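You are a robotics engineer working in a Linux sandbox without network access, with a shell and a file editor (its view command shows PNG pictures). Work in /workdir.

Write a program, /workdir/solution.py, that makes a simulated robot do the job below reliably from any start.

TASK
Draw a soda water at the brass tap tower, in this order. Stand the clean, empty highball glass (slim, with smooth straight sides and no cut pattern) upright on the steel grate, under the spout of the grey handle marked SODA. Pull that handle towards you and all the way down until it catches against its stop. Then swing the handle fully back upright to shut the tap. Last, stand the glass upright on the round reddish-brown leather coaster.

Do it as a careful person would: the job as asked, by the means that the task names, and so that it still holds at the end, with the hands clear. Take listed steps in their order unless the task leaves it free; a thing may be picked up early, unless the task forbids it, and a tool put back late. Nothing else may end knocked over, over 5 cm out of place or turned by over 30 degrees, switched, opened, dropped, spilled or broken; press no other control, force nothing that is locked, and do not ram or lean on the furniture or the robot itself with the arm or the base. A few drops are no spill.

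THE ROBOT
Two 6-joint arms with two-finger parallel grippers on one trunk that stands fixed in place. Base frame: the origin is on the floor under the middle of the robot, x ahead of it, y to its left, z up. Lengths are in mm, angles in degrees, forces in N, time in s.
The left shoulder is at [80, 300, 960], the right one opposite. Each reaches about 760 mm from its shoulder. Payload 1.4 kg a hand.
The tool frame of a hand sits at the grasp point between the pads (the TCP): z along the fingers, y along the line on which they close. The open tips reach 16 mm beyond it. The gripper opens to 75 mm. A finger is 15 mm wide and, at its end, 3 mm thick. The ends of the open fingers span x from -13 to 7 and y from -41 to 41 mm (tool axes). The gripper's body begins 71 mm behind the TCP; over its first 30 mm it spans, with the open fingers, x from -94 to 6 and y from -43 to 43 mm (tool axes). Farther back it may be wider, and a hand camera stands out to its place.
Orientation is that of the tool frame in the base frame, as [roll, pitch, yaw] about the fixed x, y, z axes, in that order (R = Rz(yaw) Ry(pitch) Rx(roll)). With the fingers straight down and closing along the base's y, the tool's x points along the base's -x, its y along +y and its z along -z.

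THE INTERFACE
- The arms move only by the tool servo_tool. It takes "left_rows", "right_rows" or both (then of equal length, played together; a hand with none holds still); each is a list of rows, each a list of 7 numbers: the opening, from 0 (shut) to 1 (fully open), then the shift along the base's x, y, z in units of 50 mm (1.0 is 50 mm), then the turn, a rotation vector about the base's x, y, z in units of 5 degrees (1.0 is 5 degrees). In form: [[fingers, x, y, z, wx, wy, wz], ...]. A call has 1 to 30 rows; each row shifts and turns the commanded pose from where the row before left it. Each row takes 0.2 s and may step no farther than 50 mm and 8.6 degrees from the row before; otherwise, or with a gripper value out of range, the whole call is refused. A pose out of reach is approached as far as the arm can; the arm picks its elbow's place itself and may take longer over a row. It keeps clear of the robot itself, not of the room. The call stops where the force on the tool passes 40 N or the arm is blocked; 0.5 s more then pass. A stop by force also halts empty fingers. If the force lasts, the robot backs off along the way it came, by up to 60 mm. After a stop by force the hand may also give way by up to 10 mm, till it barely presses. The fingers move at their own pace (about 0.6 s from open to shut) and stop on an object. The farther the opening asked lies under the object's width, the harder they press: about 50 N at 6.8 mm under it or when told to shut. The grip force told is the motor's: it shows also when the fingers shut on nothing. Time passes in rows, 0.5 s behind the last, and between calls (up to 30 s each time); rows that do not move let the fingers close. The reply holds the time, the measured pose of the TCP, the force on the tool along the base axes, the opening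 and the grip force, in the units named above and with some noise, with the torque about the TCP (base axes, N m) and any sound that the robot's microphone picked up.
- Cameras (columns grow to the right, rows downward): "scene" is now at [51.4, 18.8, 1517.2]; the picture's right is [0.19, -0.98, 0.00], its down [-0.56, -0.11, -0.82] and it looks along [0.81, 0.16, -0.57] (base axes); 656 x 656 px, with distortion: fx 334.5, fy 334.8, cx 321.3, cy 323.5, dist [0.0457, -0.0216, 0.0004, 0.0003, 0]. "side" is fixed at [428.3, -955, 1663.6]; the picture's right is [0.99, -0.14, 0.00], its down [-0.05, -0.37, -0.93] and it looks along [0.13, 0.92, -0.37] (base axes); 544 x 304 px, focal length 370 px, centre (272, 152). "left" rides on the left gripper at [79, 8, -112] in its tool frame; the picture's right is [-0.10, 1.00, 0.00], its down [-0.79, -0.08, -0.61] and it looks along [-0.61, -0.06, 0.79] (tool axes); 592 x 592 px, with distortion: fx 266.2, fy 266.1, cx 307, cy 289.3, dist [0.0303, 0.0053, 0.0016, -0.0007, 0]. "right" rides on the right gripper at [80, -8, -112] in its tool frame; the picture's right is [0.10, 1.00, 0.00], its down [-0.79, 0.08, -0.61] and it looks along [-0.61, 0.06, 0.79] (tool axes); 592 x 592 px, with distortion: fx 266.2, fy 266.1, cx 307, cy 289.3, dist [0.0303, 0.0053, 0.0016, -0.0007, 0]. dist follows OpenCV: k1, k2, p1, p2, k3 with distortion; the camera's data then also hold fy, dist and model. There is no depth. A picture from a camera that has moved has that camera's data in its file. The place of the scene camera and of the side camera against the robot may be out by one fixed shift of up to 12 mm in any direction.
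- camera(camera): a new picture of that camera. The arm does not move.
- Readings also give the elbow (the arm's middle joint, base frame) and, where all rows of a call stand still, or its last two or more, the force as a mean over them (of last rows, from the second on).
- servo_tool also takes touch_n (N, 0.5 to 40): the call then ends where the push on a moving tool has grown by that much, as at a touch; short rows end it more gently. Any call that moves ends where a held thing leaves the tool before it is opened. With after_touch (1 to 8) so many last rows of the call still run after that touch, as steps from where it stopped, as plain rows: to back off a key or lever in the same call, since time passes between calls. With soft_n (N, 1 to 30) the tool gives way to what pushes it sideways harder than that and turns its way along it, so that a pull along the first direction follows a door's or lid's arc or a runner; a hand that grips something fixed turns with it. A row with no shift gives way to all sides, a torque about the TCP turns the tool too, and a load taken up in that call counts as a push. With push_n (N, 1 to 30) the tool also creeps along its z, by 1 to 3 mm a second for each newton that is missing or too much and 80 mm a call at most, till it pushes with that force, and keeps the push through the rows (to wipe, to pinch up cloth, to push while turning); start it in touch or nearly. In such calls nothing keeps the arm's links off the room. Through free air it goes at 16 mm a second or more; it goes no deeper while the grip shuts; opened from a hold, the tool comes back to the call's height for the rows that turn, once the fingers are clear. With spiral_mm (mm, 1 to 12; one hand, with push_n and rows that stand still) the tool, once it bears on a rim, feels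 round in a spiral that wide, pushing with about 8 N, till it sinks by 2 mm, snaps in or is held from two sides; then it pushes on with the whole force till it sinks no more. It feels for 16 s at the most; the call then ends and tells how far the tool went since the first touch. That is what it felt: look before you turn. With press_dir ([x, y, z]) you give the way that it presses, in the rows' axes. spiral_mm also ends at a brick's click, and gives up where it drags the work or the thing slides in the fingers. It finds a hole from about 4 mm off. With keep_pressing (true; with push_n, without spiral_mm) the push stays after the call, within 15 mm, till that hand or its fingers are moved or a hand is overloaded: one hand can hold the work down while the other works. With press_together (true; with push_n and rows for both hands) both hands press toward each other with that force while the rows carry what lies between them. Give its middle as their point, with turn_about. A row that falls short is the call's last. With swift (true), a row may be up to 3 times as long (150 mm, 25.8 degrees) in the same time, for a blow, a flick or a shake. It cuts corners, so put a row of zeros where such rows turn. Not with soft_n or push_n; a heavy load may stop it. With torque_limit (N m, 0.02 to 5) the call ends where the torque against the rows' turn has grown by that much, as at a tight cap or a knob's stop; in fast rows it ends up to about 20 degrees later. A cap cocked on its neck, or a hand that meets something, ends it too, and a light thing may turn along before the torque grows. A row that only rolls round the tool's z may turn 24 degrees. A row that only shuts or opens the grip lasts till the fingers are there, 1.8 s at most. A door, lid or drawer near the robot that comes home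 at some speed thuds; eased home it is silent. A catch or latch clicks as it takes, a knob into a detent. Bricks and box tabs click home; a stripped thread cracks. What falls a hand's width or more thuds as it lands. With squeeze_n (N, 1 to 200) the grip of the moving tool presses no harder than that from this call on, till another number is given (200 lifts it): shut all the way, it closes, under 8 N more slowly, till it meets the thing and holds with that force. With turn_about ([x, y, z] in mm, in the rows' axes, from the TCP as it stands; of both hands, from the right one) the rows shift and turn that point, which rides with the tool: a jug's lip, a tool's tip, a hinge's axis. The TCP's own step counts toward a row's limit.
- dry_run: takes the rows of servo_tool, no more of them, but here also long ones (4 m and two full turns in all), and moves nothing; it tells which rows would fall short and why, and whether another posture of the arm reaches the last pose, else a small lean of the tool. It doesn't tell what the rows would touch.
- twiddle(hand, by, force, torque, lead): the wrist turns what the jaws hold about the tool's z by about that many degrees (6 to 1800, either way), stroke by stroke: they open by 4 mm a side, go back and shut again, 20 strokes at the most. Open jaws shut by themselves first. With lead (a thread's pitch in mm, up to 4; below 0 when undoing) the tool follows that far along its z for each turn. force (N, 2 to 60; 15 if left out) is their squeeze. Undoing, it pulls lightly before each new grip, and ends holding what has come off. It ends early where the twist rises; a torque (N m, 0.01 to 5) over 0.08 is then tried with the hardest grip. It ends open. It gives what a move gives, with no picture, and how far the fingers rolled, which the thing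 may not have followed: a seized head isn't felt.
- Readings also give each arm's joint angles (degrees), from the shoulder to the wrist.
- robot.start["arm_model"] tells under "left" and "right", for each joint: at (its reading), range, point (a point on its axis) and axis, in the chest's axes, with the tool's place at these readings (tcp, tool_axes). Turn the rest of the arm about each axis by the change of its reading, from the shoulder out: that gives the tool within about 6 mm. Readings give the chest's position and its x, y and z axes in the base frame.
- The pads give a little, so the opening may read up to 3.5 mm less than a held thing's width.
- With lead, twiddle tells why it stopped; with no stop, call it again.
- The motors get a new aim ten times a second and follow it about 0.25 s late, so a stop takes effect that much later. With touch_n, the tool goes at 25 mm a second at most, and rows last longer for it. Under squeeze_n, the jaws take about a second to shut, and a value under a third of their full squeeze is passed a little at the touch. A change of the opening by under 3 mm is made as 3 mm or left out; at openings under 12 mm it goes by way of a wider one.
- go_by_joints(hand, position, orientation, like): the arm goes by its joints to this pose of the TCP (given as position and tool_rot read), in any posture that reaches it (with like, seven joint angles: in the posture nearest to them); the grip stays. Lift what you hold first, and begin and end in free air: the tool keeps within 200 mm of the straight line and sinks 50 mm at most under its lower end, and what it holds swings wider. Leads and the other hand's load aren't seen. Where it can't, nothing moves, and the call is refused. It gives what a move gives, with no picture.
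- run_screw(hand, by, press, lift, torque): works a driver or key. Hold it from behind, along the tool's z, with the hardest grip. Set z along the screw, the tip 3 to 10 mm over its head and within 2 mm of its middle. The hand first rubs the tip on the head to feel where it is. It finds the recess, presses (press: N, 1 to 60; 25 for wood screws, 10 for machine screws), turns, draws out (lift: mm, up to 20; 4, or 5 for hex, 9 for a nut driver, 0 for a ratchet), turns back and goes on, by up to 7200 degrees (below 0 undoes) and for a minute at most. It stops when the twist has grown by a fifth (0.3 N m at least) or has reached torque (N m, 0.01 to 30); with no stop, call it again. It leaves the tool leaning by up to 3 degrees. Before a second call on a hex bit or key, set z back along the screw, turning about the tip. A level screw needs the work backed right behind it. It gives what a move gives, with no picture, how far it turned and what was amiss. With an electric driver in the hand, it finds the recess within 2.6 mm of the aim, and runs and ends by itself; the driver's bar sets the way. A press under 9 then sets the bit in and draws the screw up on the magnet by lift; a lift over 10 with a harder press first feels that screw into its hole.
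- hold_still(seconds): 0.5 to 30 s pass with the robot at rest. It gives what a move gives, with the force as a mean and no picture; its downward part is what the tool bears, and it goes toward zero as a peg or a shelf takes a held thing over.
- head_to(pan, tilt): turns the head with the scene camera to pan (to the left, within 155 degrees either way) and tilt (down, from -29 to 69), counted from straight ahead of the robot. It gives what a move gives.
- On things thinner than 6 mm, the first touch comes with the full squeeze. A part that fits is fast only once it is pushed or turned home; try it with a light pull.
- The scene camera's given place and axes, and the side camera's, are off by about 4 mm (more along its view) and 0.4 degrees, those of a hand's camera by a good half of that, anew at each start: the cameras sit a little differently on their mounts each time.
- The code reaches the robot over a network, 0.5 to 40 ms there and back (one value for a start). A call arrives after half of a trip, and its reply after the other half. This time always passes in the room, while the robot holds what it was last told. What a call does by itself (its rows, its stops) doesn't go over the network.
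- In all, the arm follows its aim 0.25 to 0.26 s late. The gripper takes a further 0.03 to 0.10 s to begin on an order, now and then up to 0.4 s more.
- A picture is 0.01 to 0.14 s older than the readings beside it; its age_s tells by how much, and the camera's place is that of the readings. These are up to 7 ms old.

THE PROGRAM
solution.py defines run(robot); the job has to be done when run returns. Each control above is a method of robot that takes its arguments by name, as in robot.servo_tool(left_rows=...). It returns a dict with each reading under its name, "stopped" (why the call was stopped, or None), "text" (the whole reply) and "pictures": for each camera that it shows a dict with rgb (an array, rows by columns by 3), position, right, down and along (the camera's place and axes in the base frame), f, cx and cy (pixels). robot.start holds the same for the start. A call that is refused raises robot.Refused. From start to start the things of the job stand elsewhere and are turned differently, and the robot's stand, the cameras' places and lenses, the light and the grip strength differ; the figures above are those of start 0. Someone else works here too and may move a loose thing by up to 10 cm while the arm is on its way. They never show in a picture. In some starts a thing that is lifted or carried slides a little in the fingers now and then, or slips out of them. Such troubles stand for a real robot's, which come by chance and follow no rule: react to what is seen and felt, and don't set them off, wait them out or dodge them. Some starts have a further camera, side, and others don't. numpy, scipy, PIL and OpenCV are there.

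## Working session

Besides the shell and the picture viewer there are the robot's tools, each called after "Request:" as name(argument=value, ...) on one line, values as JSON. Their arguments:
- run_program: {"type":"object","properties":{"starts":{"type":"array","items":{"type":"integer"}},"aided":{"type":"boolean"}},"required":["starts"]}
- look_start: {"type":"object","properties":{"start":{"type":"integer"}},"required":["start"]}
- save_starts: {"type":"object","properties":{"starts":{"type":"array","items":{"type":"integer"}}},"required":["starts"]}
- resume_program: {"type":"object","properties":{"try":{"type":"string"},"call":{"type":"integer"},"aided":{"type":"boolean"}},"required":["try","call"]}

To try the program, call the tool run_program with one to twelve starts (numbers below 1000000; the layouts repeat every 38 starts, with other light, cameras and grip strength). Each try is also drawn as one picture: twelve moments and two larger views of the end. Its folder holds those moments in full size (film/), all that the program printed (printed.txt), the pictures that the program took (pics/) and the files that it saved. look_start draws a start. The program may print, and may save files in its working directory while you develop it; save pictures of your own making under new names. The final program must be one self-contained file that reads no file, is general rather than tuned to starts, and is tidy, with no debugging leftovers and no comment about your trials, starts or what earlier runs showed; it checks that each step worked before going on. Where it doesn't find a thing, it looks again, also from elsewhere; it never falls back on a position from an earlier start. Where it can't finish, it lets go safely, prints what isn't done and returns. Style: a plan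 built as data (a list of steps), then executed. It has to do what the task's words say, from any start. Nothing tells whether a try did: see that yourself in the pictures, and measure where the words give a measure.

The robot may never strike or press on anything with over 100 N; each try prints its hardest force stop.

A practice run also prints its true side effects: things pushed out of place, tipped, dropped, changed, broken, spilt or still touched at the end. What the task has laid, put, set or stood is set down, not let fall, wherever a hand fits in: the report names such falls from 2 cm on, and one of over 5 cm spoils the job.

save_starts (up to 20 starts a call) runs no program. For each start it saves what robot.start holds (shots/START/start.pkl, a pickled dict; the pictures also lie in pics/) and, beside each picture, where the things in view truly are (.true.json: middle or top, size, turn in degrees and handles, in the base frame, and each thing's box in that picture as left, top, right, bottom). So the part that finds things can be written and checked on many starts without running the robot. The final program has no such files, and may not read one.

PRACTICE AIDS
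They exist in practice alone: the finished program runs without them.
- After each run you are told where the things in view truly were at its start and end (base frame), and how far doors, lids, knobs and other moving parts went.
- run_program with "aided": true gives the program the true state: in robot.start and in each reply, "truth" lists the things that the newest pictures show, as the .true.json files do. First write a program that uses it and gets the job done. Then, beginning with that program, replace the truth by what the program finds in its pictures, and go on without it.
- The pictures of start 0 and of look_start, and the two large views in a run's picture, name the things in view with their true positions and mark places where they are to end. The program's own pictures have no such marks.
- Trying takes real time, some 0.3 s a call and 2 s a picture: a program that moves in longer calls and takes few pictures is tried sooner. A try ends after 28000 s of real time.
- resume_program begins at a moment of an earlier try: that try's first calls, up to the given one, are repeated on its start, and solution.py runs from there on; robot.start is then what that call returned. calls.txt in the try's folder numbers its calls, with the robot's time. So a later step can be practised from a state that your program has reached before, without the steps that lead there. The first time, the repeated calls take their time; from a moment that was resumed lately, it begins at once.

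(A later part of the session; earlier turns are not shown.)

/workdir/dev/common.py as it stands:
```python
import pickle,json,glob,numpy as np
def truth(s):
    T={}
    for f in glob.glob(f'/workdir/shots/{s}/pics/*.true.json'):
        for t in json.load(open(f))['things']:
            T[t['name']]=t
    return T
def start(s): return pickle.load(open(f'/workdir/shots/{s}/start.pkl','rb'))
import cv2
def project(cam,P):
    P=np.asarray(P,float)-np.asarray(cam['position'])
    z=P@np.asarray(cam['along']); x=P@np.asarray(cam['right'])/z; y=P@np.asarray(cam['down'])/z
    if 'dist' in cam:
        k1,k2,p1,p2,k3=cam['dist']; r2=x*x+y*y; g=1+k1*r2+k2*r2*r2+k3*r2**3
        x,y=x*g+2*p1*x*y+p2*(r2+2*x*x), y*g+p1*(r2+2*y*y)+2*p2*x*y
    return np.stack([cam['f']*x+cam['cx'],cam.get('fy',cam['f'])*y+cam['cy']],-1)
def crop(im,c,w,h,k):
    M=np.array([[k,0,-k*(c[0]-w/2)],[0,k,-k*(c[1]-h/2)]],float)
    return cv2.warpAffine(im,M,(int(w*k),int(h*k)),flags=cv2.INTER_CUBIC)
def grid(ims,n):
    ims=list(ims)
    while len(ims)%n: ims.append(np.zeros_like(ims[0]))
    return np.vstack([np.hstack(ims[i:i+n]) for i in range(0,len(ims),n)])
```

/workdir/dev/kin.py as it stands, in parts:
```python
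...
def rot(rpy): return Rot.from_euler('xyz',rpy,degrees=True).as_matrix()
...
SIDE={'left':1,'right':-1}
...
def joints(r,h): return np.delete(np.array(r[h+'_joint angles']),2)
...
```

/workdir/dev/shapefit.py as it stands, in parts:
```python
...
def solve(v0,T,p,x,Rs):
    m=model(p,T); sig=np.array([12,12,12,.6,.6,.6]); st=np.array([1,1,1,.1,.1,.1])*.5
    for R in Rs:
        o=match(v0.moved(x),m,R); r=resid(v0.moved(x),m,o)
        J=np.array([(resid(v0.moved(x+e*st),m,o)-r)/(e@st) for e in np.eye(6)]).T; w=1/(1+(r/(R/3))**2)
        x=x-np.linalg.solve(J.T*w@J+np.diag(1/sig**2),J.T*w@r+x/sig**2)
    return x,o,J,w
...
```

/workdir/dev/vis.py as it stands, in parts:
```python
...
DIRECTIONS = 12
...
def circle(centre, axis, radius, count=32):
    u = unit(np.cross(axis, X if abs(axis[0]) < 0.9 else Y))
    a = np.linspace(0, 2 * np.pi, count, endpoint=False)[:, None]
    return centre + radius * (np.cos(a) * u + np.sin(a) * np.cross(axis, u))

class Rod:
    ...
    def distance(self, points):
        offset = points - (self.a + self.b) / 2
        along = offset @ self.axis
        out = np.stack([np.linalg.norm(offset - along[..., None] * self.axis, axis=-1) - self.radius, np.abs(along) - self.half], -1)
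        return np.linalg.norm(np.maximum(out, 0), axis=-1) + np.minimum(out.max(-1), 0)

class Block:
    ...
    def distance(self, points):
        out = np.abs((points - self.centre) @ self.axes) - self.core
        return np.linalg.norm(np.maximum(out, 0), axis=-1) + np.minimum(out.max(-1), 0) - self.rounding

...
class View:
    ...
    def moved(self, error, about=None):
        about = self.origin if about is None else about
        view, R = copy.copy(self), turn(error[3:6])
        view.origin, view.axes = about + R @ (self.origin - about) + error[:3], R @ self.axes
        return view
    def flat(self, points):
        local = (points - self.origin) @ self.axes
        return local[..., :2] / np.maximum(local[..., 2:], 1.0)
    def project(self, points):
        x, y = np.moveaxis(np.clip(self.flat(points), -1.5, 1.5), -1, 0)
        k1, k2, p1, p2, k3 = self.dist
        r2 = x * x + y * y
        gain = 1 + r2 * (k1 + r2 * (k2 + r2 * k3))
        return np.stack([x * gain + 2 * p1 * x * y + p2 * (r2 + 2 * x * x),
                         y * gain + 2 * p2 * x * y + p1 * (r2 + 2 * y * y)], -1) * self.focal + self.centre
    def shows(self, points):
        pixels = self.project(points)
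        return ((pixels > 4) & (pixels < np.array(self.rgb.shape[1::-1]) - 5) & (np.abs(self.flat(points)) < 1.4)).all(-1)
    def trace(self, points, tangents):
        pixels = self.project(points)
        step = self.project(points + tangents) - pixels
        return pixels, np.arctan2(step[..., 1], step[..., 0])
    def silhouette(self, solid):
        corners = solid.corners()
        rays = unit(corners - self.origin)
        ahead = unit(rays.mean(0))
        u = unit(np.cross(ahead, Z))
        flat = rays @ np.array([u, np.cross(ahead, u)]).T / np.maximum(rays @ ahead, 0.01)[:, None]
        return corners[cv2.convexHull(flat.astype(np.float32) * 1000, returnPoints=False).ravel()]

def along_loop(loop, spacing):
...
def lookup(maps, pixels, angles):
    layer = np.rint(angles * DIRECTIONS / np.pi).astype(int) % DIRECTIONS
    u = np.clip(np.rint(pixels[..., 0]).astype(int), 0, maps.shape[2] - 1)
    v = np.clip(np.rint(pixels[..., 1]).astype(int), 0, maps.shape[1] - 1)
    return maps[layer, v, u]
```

```bash
cd /workdir/dev; head -6 shapefit.out
```

```text
{'hx': 10.89, 'hy': 16.15, 'hh': 54.99, 'hr': 6.17, 'bx': 89.69, 'bz': 1228.48, 'br': 31.29, 'bh': 189.36, 'cr': 28.48, 'fr': 46.52, 'fh': 10.32, 'tx0': -156.85, 'tx1': 14.11, 'ty0': -91.0, 'ty1': 351.46, 'gr': 29.69, 'gr2': 32.53, 'gh': 144.79, 'kr': 44.55}
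{'hx': 10.82, 'hy': 16.2, 'hh': 55.0, 'hr': 6.21, 'bx': 89.54, 'bz': 1228.59, 'br': 31.4, 'bh': 189.06, 'cr': 28.47, 'fr': 46.4, 'fh': 10.92, 'tx0': -157.15, 'tx1': 13.77, 'ty0': -91.03, 'ty1': 351.63, 'gr': 29.57, 'gr2': 32.51, 'gh': 144.73, 'kr': 44.37}
{'hx': 10.8, 'hy': 16.23, 'hh': 55.01, 'hr': 6.24, 'bx': 89.46, 'bz': 1228.61, 'br': 31.45, 'bh': 188.9, 'cr': 28.47, 'fr': 46.37, 'fh': 11.05, 'tx0': -157.28, 'tx1': 13.61, 'ty0': -91.06, 'ty1': 351.61, 'gr': 29.51, 'gr2': 32.5, 'gh': 144.7, 'kr': 44.29}
{'hx': 10.81, 'hy': 16.25, 'hh': 55.03, 'hr': 6.29, 'bx': 89.43, 'bz': 1228.6, 'br': 31.46, 'bh': 188.83, 'cr': 28.47, 'fr': 46.36, 'fh': 11.07, 'tx0': -157.33, 'tx1': 13.54, 'ty0': -91.07, 'ty1': 351.51, 'gr': 29.48, 'gr2': 32.49, 'gh': 144.68, 'kr': 44.26}
scene [-0.   1.1  2.7 -0.2  0.  -0.1] [3.5 2.7 3.1 0.2 0.2 0.2]
side [ 2.1  0.2 -0.9  0.1  0.1  0.1] [4.1 3.7 6.2 0.3 0.2 0.1]
```

```bash
cd /workdir/dev; cat >> vis.py <<'E'

def spread(maps, reach):
    size = 2 * reach + 1
    return np.array([cv2.blur(cv2.dilate(m * m, np.ones((size, size), np.uint8)), (size, size)) for m in maps])

def slopes(trace, at, step=0.05):
    pixels, angles = trace(at)
    jacobian = np.stack([(trace(at + step * e)[0] - pixels) / step for e in np.eye(len(at))], -1)
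    normals = np.c_[-np.sin(angles), np.cos(angles)]
    return pixels, angles, normals, jacobian, np.einsum("ni,nik->nk", normals, jacobian)

def search(edges, trace, prior, count=2500):
    rng = np.random.default_rng(0)
    zero, firmness = np.zeros(len(prior)), np.linalg.inv(prior)
    pixels, angles, _, jacobian, across = slopes(trace, zero)
    doubt = np.sqrt(np.mean(np.sum(across @ prior * across, 1)))
    guesses = rng.multivariate_normal(zero, prior, count * (4 if doubt > 10 else 1))
    for reach in [r for r in (7, 4, 2, 1) if r <= max(doubt / 1.5, 1)]:
        maps = spread(edges, reach)
        jitter = np.linalg.inv(3 * firmness + across.T @ across / len(across) * len(prior) / reach ** 2)
        for _ in range(3):
            shifted = pixels + (guesses @ jacobian.reshape(-1, len(prior)).T).reshape(len(guesses), -1, 2)
            score = 2 * lookup(maps, shifted, angles).sum(1) - np.sum(guesses @ firmness * guesses, 1) / 2
            best = guesses[np.argsort(-score)[:count // 25]]
            guesses = np.vstack([best, np.repeat(best, 24, 0) + rng.multivariate_normal(zero, jitter, 24 * len(best))])
    return best[0]

def polish(edges, trace, prior, delta):
    firmness = np.linalg.inv(prior)
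    offsets = np.arange(-5, 5.1, 0.5)
    for slack in (2.5, 1.8, 1.2, 1.0):
        pixels, angles, normals, _, across = slopes(trace, delta)
        line = pixels[:, None] + normals[:, None] * offsets[:, None]
        layer = np.rint(angles * DIRECTIONS / np.pi)[:, None] % DIRECTIONS + 0 * offsets
        profile = map_coordinates(edges, [layer, line[..., 1], line[..., 0]], order=1)
        peak = (profile * np.exp(-(offsets / slack) ** 2 / 8)).argmax(1)
        mass = profile ** 3 * (np.abs(offsets - offsets[peak, None]) <= 1.5) + 1e-9
        miss = mass @ offsets / mass.sum(1)
        strength = profile[np.arange(len(peak)), peak] / (1 + (miss / slack) ** 2 / 2)
        weight = strength ** 2 / 2
        information = across.T * weight @ across
        delta = delta + np.linalg.solve(information + firmness, across.T @ (weight * miss) - firmness @ delta)
    return delta, information, strength
E
cat > t_hand.py <<'E'
from common import *
from vis import *
import kin,time,sys
np.set_printoptions(precision=1,suppress=True,linewidth=200)
poly=np.array([(270,-20),(275,65),(190,155),(165,200),(100,295),(150,365),(335,522),(333,440),(305,320),(432,305),(432,262),(537,257),(533,450),(547,505),(715,355),(740,300),(675,230),(650,175),(630,140),(575,70),(570,-20)])
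poly=(591-poly*592/900-[306.5,288.8])/266.2
class Cloud:
    def __init__(s,p): s.p=p
    def corners(s): return s.p
def model(T):
    O=np.array(T['soda tap']['pivot'])*[1,1,0]; g=np.array(T['highball glass']['centre'])*[1,1,0]+950*Z; c=np.array(T['coaster']['centre'])
    m={f'h{i}':Block(O+[0,130*i,1324],[11,16,55],6) for i in range(3)}
    m['bar']=Rod(O+[90,-60,1229],O+[90,320,1229],31.5); m['col']=Rod(O+[90,130,950],O+[90,130,1229],28.3); m['fl']=Rod(O+[90,130,950],O+[90,130,958],47.5)
    m['tray']=Block(O+[-71,130,956],[86,221,6]); m['coaster']=Rod(c-2*Z,c+2*Z,45)
    m['glass']=Rod(g,g+145*Z,31); m['glass'].corners=lambda:np.vstack([circle(g+Z,Z,29.8),circle(g+145*Z,Z,32.5)])
    return m
def samples(v,m,h):
    P=[];Tn=[];K=[]
    pl=(poly*[kin.SIDE[h],1]*266).astype(np.float32)
    for k,s in m.items():
        loop=v.silhouette(s); pts,t=along_loop(loop,np.linalg.norm(loop.mean(0)-v.origin)/50); ok=v.shows(pts)
        ray=pts[:,None]+(v.origin-pts)[:,None]*np.linspace(0,1,60)[:,None]
        for j,o in m.items():
            if j!=k: ok&=o.distance(ray).min(1)>1
        ok&=np.array([cv2.pointPolygonTest(pl,tuple(q*266),True)<-5 for q in v.flat(pts)])
        P.append(pts[ok]);Tn.append(t[ok]);K+=[k]*ok.sum()
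    return np.vstack(P),np.vstack(Tn),np.array(K)
out=[];ims=[]
for s in (0,2,6,14,19,25,31,34):
    T=truth(s); m=model(T)
    for tag,r,mv in pickle.load(open(f'../runs/006_start{s}/log.pkl','rb')):
        if tag not in kin.SIDE: continue
        t0=time.time(); v=View(r['pictures'][tag]); tcp=np.array(mv[tag+'_position']); prior=np.diag(np.array([9,9,9,2.5,2.5,2.5])**2)
        P,Tn,K=samples(v,m,tag); d=search(v.edges,lambda x:v.moved(x,tcp).trace(P,Tn),prior)
        P,Tn,K=samples(v.moved(d,tcp),m,tag); d,I,st=polish(v.edges,lambda x:v.moved(x,tcp).trace(P,Tn),prior,d)
        R=kin.rot(mv[tag+'_tool_rot']); sd=np.sqrt(np.diag(np.linalg.inv(I+np.linalg.inv(prior))))
        if s in (0,2,6): print(s,tag[0],tcp.round(),'tool',d[:3]@R,d[3:]@R,'sd',sd[:3].max().round(1),len(P),st.mean().round(2),round(time.time()-t0,1))
        out.append((s,tag,tcp,R,kin.joints(mv,tag),d,I,st.mean(),mv[tag+'_wrist_force'],mv[tag+'_torque']))
        im=v.rgb[...,::-1].copy()
        for q,e in zip(v.moved(d,tcp).project(P),st): cv2.circle(im,tuple(np.rint(q).astype(int)),1,(0,255,0) if e>.2 else (255,0,255),-1)
        ims.append((st.mean(),cv2.resize(im[::-1,::-1],(480,480),interpolation=cv2.INTER_AREA)))
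pickle.dump(out,open('hand.pkl','wb')); ims.sort(key=lambda x:x[0]); print([round(float(x[0]),2) for x in ims[:12]])
cv2.imwrite('m.png',grid([x[1] for x in ims[:8]],4))
E
python3 t_hand.py
```

```text
0 r [ 527.   21. 1148.] tool [4.5 1.8 3.2] [ 0.  -0.5 -2.4] sd 2.0 272 0.29 0.8
0 r [ 603.   76. 1056.] tool [ 4.  -0.1  3.3] [-0.1 -0.1 -2.4] sd 1.1 283 0.3 0.7
0 r [ 604.   77. 1059.] tool [3.6 0.2 3.3] [-0.  -0.2 -2.4] sd 1.1 289 0.29 0.7
0 r [ 535.   28. 1185.] tool [5.8 0.3 3.9] [ 0.  -0.5 -2.2] sd 2.3 259 0.26 0.7
0 r [ 394.   82. 1238.] tool [3.7 4.5 2.6] [ 0.   0.3 -2.2] sd 2.9 285 0.29 0.7
0 r [ 476.  177. 1233.] tool [4.3 6.4 2. ] [-0.4  0.7 -2.2] sd 2.5 224 0.32 0.5
0 r [ 405. -264. 1231.] tool [-1.4  0.  -0.2] [-0.5 -0.4 -1.8] sd 6.5 75 0.37 0.4
0 l [ 388.  284. 1150.] tool [-4.4 -3.5 -1.5] [ 2.5 -1.3 -0.2] sd 2.7 366 0.3 0.7
0 l [ 462.  275. 1080.] tool [-7.3 -5.8 -2.4] [ 2.  -0.5 -0.3] sd 1.3 383 0.3 0.7
0 l [ 525.  271. 1068.] tool [-5.1 -2.3 -3.4] [ 2.4 -0.7 -0.6] sd 1.1 361 0.31 1.1
0 l [ 395.  278. 1153.] tool [-2.8 -2.9 -0.8] [ 2.6 -1.7 -0.1] sd 2.6 360 0.31 0.9
0 l [ 478.  272. 1333.] tool [-5.4 -3.  -3.5] [ 2.7 -1.3  0.2] sd 1.6 162 0.41 0.5
0 l [ 572.  267. 1349.] tool [-8.5 -2.  -2.9] [ 3.  -1.6  0.1] sd 1.3 122 0.49 0.5
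2 r [ 342. -126. 1148.] tool [ 1.4  0.7 -1.5] [ 0.2 -0.7  1.8] sd 2.0 321 0.27 0.6
2 r [ 418.  -76. 1061.] tool [ 3.   1.7 -1.9] [ 0.1 -0.5  1.8] sd 1.1 364 0.28 0.7
2 r [ 448.  -58. 1047.] tool [ 0.5  2.5 -1.7] [ 0.1 -0.3  1.7] sd 0.9 359 0.3 0.7
2 r [ 345. -124. 1199.] tool [-0.9  3.5 -5.6] [-0.1 -0.4  2.4] sd 2.4 288 0.29 0.6
2 r [ 375.   -4. 1231.] tool [2.2 1.5 1.3] [-0.1 -0.4  2. ] sd 2.6 277 0.31 0.7
2 r [ 472.   88. 1232.] tool [ 0.7  4.1 -0.4] [ 0.  -0.3  2.1] sd 2.7 234 0.35 0.7
2 r [ 404. -264. 1234.] tool [-2.   3.3 -0.5] [-0.2 -1.   2.2] sd 4.4 72 0.4 0.4
2 l [ 378.  218. 1150.] tool [-2.9  1.  -9.1] [-0.6 -1.9 -0.3] sd 2.0 355 0.28 0.7
2 l [ 463.  195. 1079.] tool [ -5.9  -4.9 -10.4] [-1.1 -1.3 -0.4] sd 1.2 345 0.3 0.7
2 l [ 528.  176. 1068.] tool [-6.1 -6.8 -9.3] [-1.5 -0.8 -0.7] sd 0.9 325 0.29 0.7
2 l [ 385.  217. 1157.] tool [-6.6 -1.5 -9.8] [-0.8 -1.9 -0.5] sd 2.3 332 0.29 0.7
2 l [ 477.  170. 1330.] tool [ -6.2  -2.8 -12.5] [-1.3 -1.4 -1. ] sd 1.8 174 0.39 0.6
2 l [ 568.  168. 1353.] tool [ -9.8  -4.2 -12.2] [-1.2 -0.5 -1.7] sd 2.2 117 0.46 0.5
6 r [ 374. -198. 1149.] tool [ 6.8 -4.9 12.4] [2.5 2.5 2.1] sd 2.4 268 0.29 0.6
6 r [ 394. -187. 1061.] tool [ 5.3 -3.7 12.3] [2.6 2.9 1.7] sd 1.2 274 0.31 0.6
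6 r [ 429. -177. 1046.] tool [ 5.2 -1.3 11.1] [2.4 3.  1.7] sd 0.8 308 0.32 0.6
6 r [ 379. -196. 1201.] tool [ 6.8 -2.5 12.1] [2.4 2.5 1.9] sd 2.0 266 0.29 0.5
6 r [ 322.  -52. 1229.] tool [ 6.  -7.8 10. ] [2.3 2.8 2.1] sd 2.5 287 0.29 0.6
6 r [ 422.   35. 1232.] tool [10.1 -0.6  8.8] [2.3 2.9 2.5] sd 2.8 244 0.34 0.5
6 r [ 407. -264. 1229.] tool [ 6.5 -1.1 12.1] [2.3 2.7 2.1] sd 1.9 96 0.37 0.5
6 l [ 368.  178. 1151.] tool [2.4 4.1 5.4] [ 0.2  3.2 -1.4] sd 1.4 355 0.26 0.7
6 l [ 416.  157. 1079.] tool [7.  3.1 6.1] [-0.   2.6 -0.8] sd 1.3 361 0.29 0.7
6 l [ 479.  132. 1067.] tool [6.5 5.5 5.6] [ 0.3  2.8 -0.9] sd 0.7 351 0.32 0.7
6 l [ 370.  176. 1154.] tool [2.4 2.  5.7] [ 0.1  3.  -1.5] sd 1.4 351 0.25 0.8
6 l [ 428.  120. 1336.] tool [10.2 -0.7  6.3] [0.1 1.4 1.1] sd 1.8 177 0.33 0.6
6 l [ 517.  122. 1356.] tool [10.8 -2.9  5.8] [0.1 1.7 0.4] sd 1.0 143 0.41 0.5
[0.24, 0.24, 0.24, 0.25, 0.25, 0.25, 0.25, 0.25, 0.26, 0.26, 0.26, 0.26]
```

View /workdir/dev/m.png

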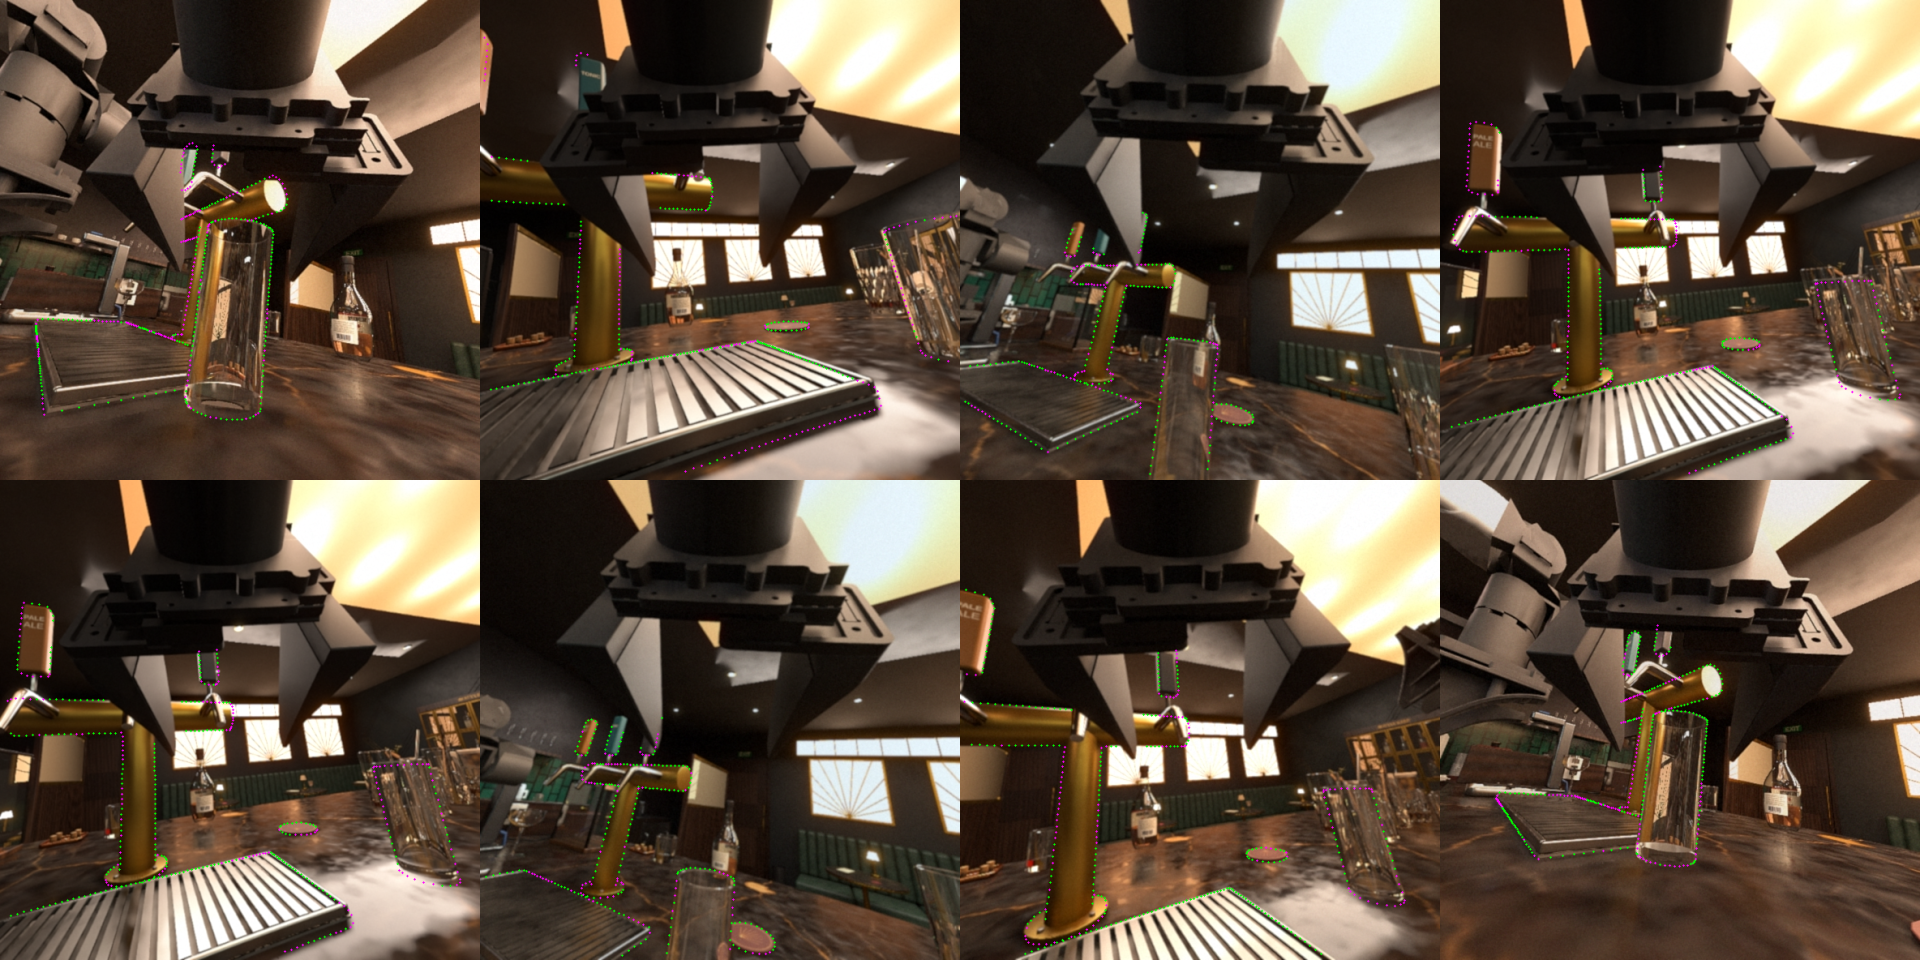

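```bash
cd /workdir/dev; python3 -c "
from common import *
from vis import *
import kin
np.set_printoptions(precision=1,suppress=True,linewidth=200)
H=pickle.load(open('hand.pkl','rb')); res=[]
for s in (0,2,6,14,19,25,31,34):
  for h in kin.SIDE:
    E=np.array([np.r_[e[5][:3]@e[3],e[5][3:]@e[3]] for e in H if e[0]==s and e[1]==h]); print(s,h,E.mean(0),E.std(0))
o=[]
for h in kin.SIDE:
    ims=[];loc=[]
    for s in range(38):
        d=start(s); p=d['pictures'][h]; ims.append(p['rgb'][...,::-1].astype(np.float32)); R=kin.rot(d[h+'_tool_rot']); loc.append(np.r_[(p['position']-d[h+'_position'])@R,p['along']@R*57.3,p['right']@R*57.3])
    print(h,np.mean(loc,0),np.std(loc,0))
    for im in (np.mean(ims,0),):
        im=crop((255*(im/255)**.6).astype(np.uint8),(310,340),440,220,4)
        for u in range(100,530,20): cv2.putText(im,str(u),((u-90)*4-12,12),0,.4,(0,255,0)); 
        for v in range(240,450,20): cv2.putText(im,str(v),(0,(v-230)*4+4),0,.4,(0,255,0))
        for u in range(100,530,20):
            for v in range(240,450,20): cv2.circle(im,((u-90)*4,(v-230)*4),1,(0,255,0),-1)
        o.append(im)
cv2.imwrite('m.png',grid(o,1))
"
```

```text
0 left [-5.6 -3.2 -2.4  2.5 -1.2 -0.1] [1.9 1.3 1.  0.3 0.4 0.3]
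0 right [ 3.5  1.9  2.6 -0.1 -0.1 -2.2] [2.1 2.4 1.3 0.2 0.4 0.2]
2 left [ -6.3  -3.2 -10.6  -1.1  -1.3  -0.8] [2.  2.5 1.3 0.3 0.5 0.5]
2 right [ 0.7  2.5 -1.5 -0.  -0.5  2. ] [1.6 1.1 1.9 0.1 0.2 0.2]
6 left [ 6.6  1.8  5.8  0.1  2.4 -0.5] [3.3 2.8 0.3 0.1 0.7 0.9]
6 right [ 6.7 -3.1 11.2  2.4  2.8  2. ] [1.5 2.4 1.3 0.1 0.2 0.2]
14 left [20.6  0.2 12.1  0.4  6.2  0.5] [6.2 2.2 1.2 0.8 0.7 1. ]
14 right [-6.4  7.  -4.5  0.1 -2.2 -1.4] [1.3 2.8 2.8 0.1 0.3 0.2]
19 left [-4.  -3.9 -6.   1.1 -0.  -2.8] [1.8 1.2 1.  0.2 0.5 0.3]
19 right [ 6.9  1.  -1.5  0.   0.5  0.9] [2.3 1.4 2.  0.3 0.2 0.1]
25 left [ 9.1 -0.6 10.2  1.7  3.1 -1.8] [3.4 2.6 2.5 0.2 0.4 0.1]
25 right [ 6.4  2.7  0.6  0.4  1.3 -0.7] [2.5 2.3 1.6 0.2 0.5 0.1]
31 left [ 5.5  1.4  0.6 -0.5  2.  -1.3] [2.3 2.7 1.  0.1 0.2 0.5]
31 right [ 5.1  1.9  6.2 -0.5  1.4  1.2] [1.7 1.  1.6 0.1 0.3 0.1]
34 left [-6.8 -0.8  1.5  0.8  0.3  3.5] [2.1 0.7 1.3 0.4 0.8 0.3]
34 right [ 4.   0.3  1.7 -0.8  0.  -0.7] [1.4 1.7 1.2 0.1 0.2 0.1]
left [  80.7    8.3 -112.8  -34.9   -3.4   45.3   -5.6   57.    -0. ] [0.1 0.2 0.1 0.1 0.1 0.  0.1 0.  0.1]
right [  78.7   -8.4 -112.   -34.9    3.4   45.3    5.6   57.     0. ] [0.1 0.2 0.1 0.  0.1 0.  0.1 0.  0.1]
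```

View /workdir/dev/m.png

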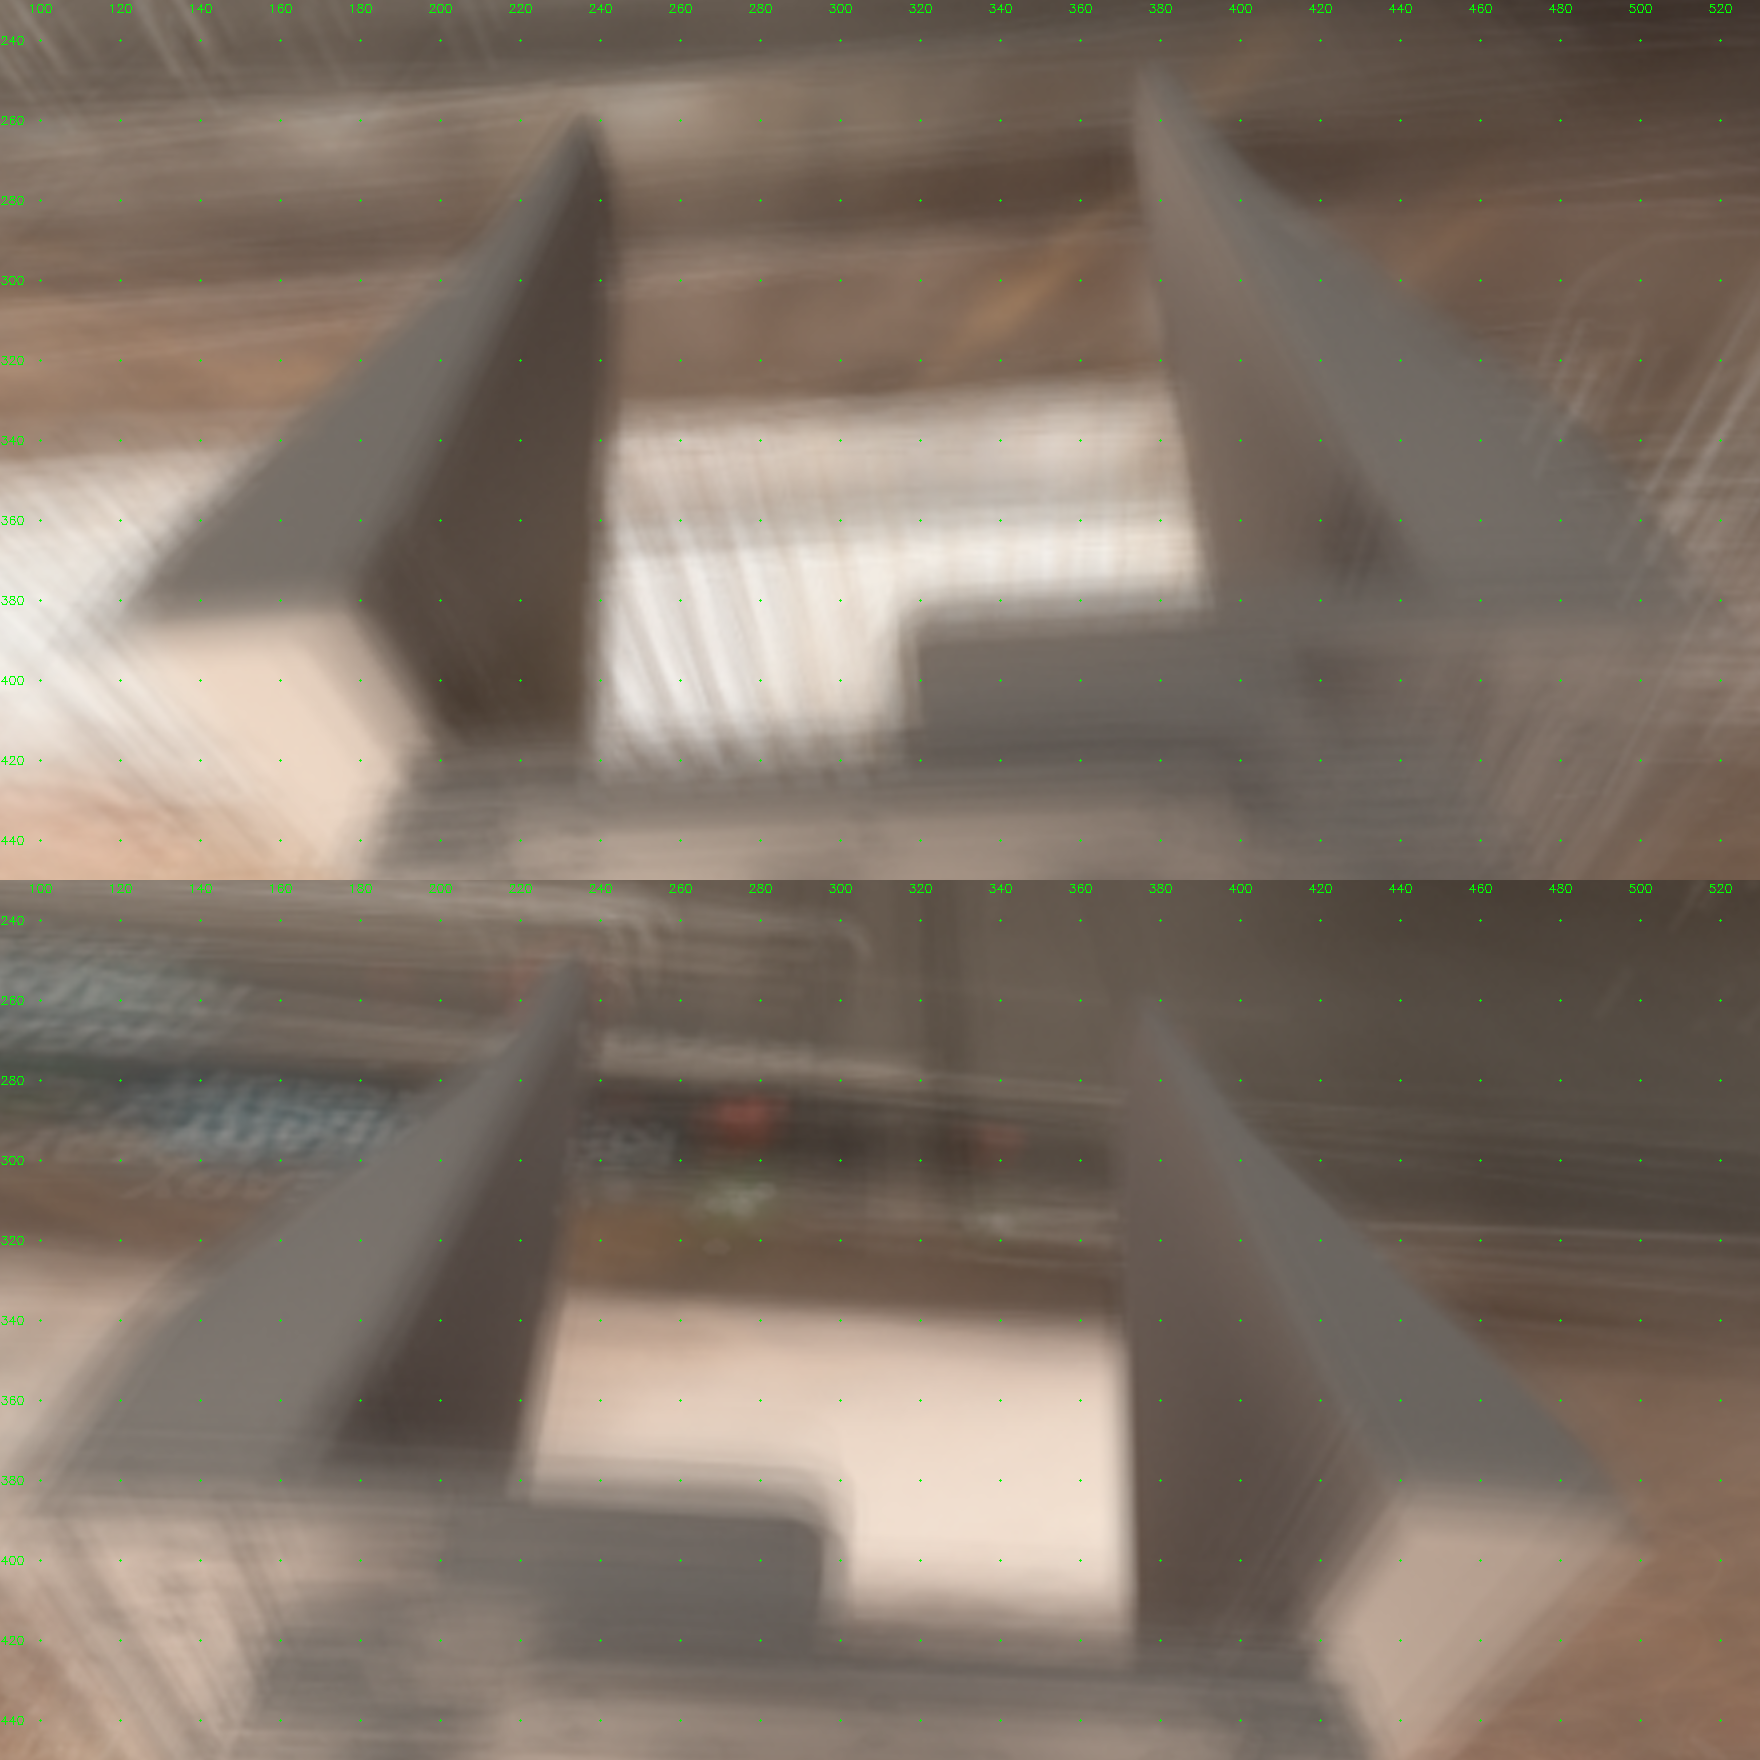

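```bash
cd /workdir && ls && cat dev/kin.py
```

```text
dev
pics
runs
shots
solution.py
start0
import numpy as np, pickle, time
from scipy.spatial.transform import Rotation as Rot
def rot(rpy): return Rot.from_euler('xyz',rpy,degrees=True).as_matrix()
LEVEL=np.array([[0,0,1],[0,1,0],[-1,0,0.]])
def aim(yaw,pitch,roll=0):
    return Rot.from_euler('xyz',[roll,pitch,yaw],degrees=True).as_matrix()@LEVEL
SIDE={'left':1,'right':-1}
UP=264.05; FORE=np.hypot(245,60); BEND=np.degrees(np.arctan2(60,245)); WL=74.05; TOOL=np.array([44.1,0,166.2])
def fk(h,q,full=False):
    s=-SIDE[h]; q1,q2,q3,q4,q5,q6=q
    az=np.radians(s*q1); u=np.array([np.cos(az),np.sin(az),0]); z=np.array([0,0,1.])
    d=lambda a: np.sin(np.radians(a))*u+np.cos(np.radians(a))*z
    sh=np.array([60,300*SIDE[h],960.])+20*u
    el=sh+UP*d(q2); w4=el+FORE*d(q2+q3-BEND); w=w4+WL*d(q2+q3+q4)
    R=Rot.from_euler('ZYZ',[s*q1,q2+q3+q4-90,-s*(q5-90)],degrees=True).as_matrix()@Rot.from_euler('x',s*q6,degrees=True).as_matrix()@LEVEL
    return (w+R@TOOL,R,sh,el,w4,w) if full else (w+R@TOOL,R)
def ik(h,p,R):
    s=-SIDE[h]; w=np.asarray(p)-R@TOOL-[60,300*SIDE[h],960.]
    az=np.arctan2(w[1],w[0])
    pit,yaw,roll=Rot.from_matrix(Rot.from_euler('z',-az).as_matrix()@R@LEVEL.T).as_euler('YZX')
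    r=np.hypot(w[0],w[1])-20-WL*np.cos(pit); z=w[2]+WL*np.sin(pit)
    c=(r*r+z*z-UP**2-FORE**2)/(2*UP*FORE)
    if abs(c)>1: return None
    e=np.arccos(c); q2=np.degrees(np.arctan2(r,z)-np.arctan2(FORE*np.sin(e),UP+FORE*c)); q3=np.degrees(e)+BEND
    return np.array([s*np.degrees(az),q2,q3,np.degrees(pit)+90-q2-q3,90-s*np.degrees(yaw),s*np.degrees(roll)])
def joints(r,h): return np.delete(np.array(r[h+'_joint angles']),2)
class Bot:
    def __init__(s,robot): s.robot=robot; s.r=robot.start; s.log=[]; s.g={'left':1,'right':1}
    def pose(s,h): return np.array(s.r[h+'_position']),rot(s.r[h+'_tool_rot'])
    def play(s,h,poses,**kw):
        p0,R0=s.pose(h); rows=[]
        for p,R in poses:
            rows.append([float(x) for x in (s.g[h],*((p-p0)/50),*(Rot.from_matrix(R@R0.T).as_rotvec(degrees=True)/5))]); p0,R0=p,R
        for i in range(0,len(rows),30):
            s.r=r=s.robot.servo_tool(**{h+'_rows':rows[i:i+30]},**kw)
            if r['stopped']: break
        pm,Rm=s.pose(h)
        print(f"{r['time_s']} {h} cmd {p0.round(1)} err {(pm-p0).round(1)} {Rot.from_matrix(Rm@R0.T).as_rotvec(degrees=True).round(1)} F {r[h+'_wrist_force']} T {r[h+'_torque']} w {r[h+'_grip_width']} {r[h+'_finger_force']} q {joints(r,h).round(0)} {r['stopped']}",{k:v for k,v in r.items() if 'sound' in k or 'heard' in k})
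        s.log.append(('move',r,r)); return r
    def jgo(s,h,p,R):
        q0=ik(h,*s.pose(h)); q1=ik(h,np.array(p,float),R)
        fine=[fk(h,q0+(q1-q0)*t) for t in np.linspace(0,1,21)]
        n=int(np.ceil(20*max(max(np.linalg.norm(a[0]-b[0])/35,Rot.from_matrix(a[1]@b[1].T).magnitude()/np.radians(7)) for a,b in zip(fine,fine[1:]))))
        return s.play(h,[fk(h,q0+(q1-q0)*t) for t in np.linspace(0,1,n+1)[1:]])
    def line(s,h,p,R=None,v=20,**kw):
        p0,R0=s.pose(h); p=np.array(p,float); R=R0 if R is None else R
        w=Rot.from_matrix(R@R0.T).as_rotvec()
        n=int(max(1,np.ceil(np.linalg.norm(p-p0)/v),np.ceil(np.linalg.norm(w)/.1)))
        return s.play(h,[(p0+(p-p0)*t,Rot.from_rotvec(w*t).as_matrix()@R0) for t in np.linspace(0,1,n+1)[1:]],**kw)
    def grip(s,h,g,n=1,**kw):
        s.g[h]=g; return s.play(h,[s.pose(h)]*n,**kw)
    def pics(s,*cs):
        for c in cs:
            r=s.robot.camera(camera=c); s.log.append((c,r,s.r))
        return r
    def save(s): pickle.dump(s.log,open('log.pkl','wb'))
```

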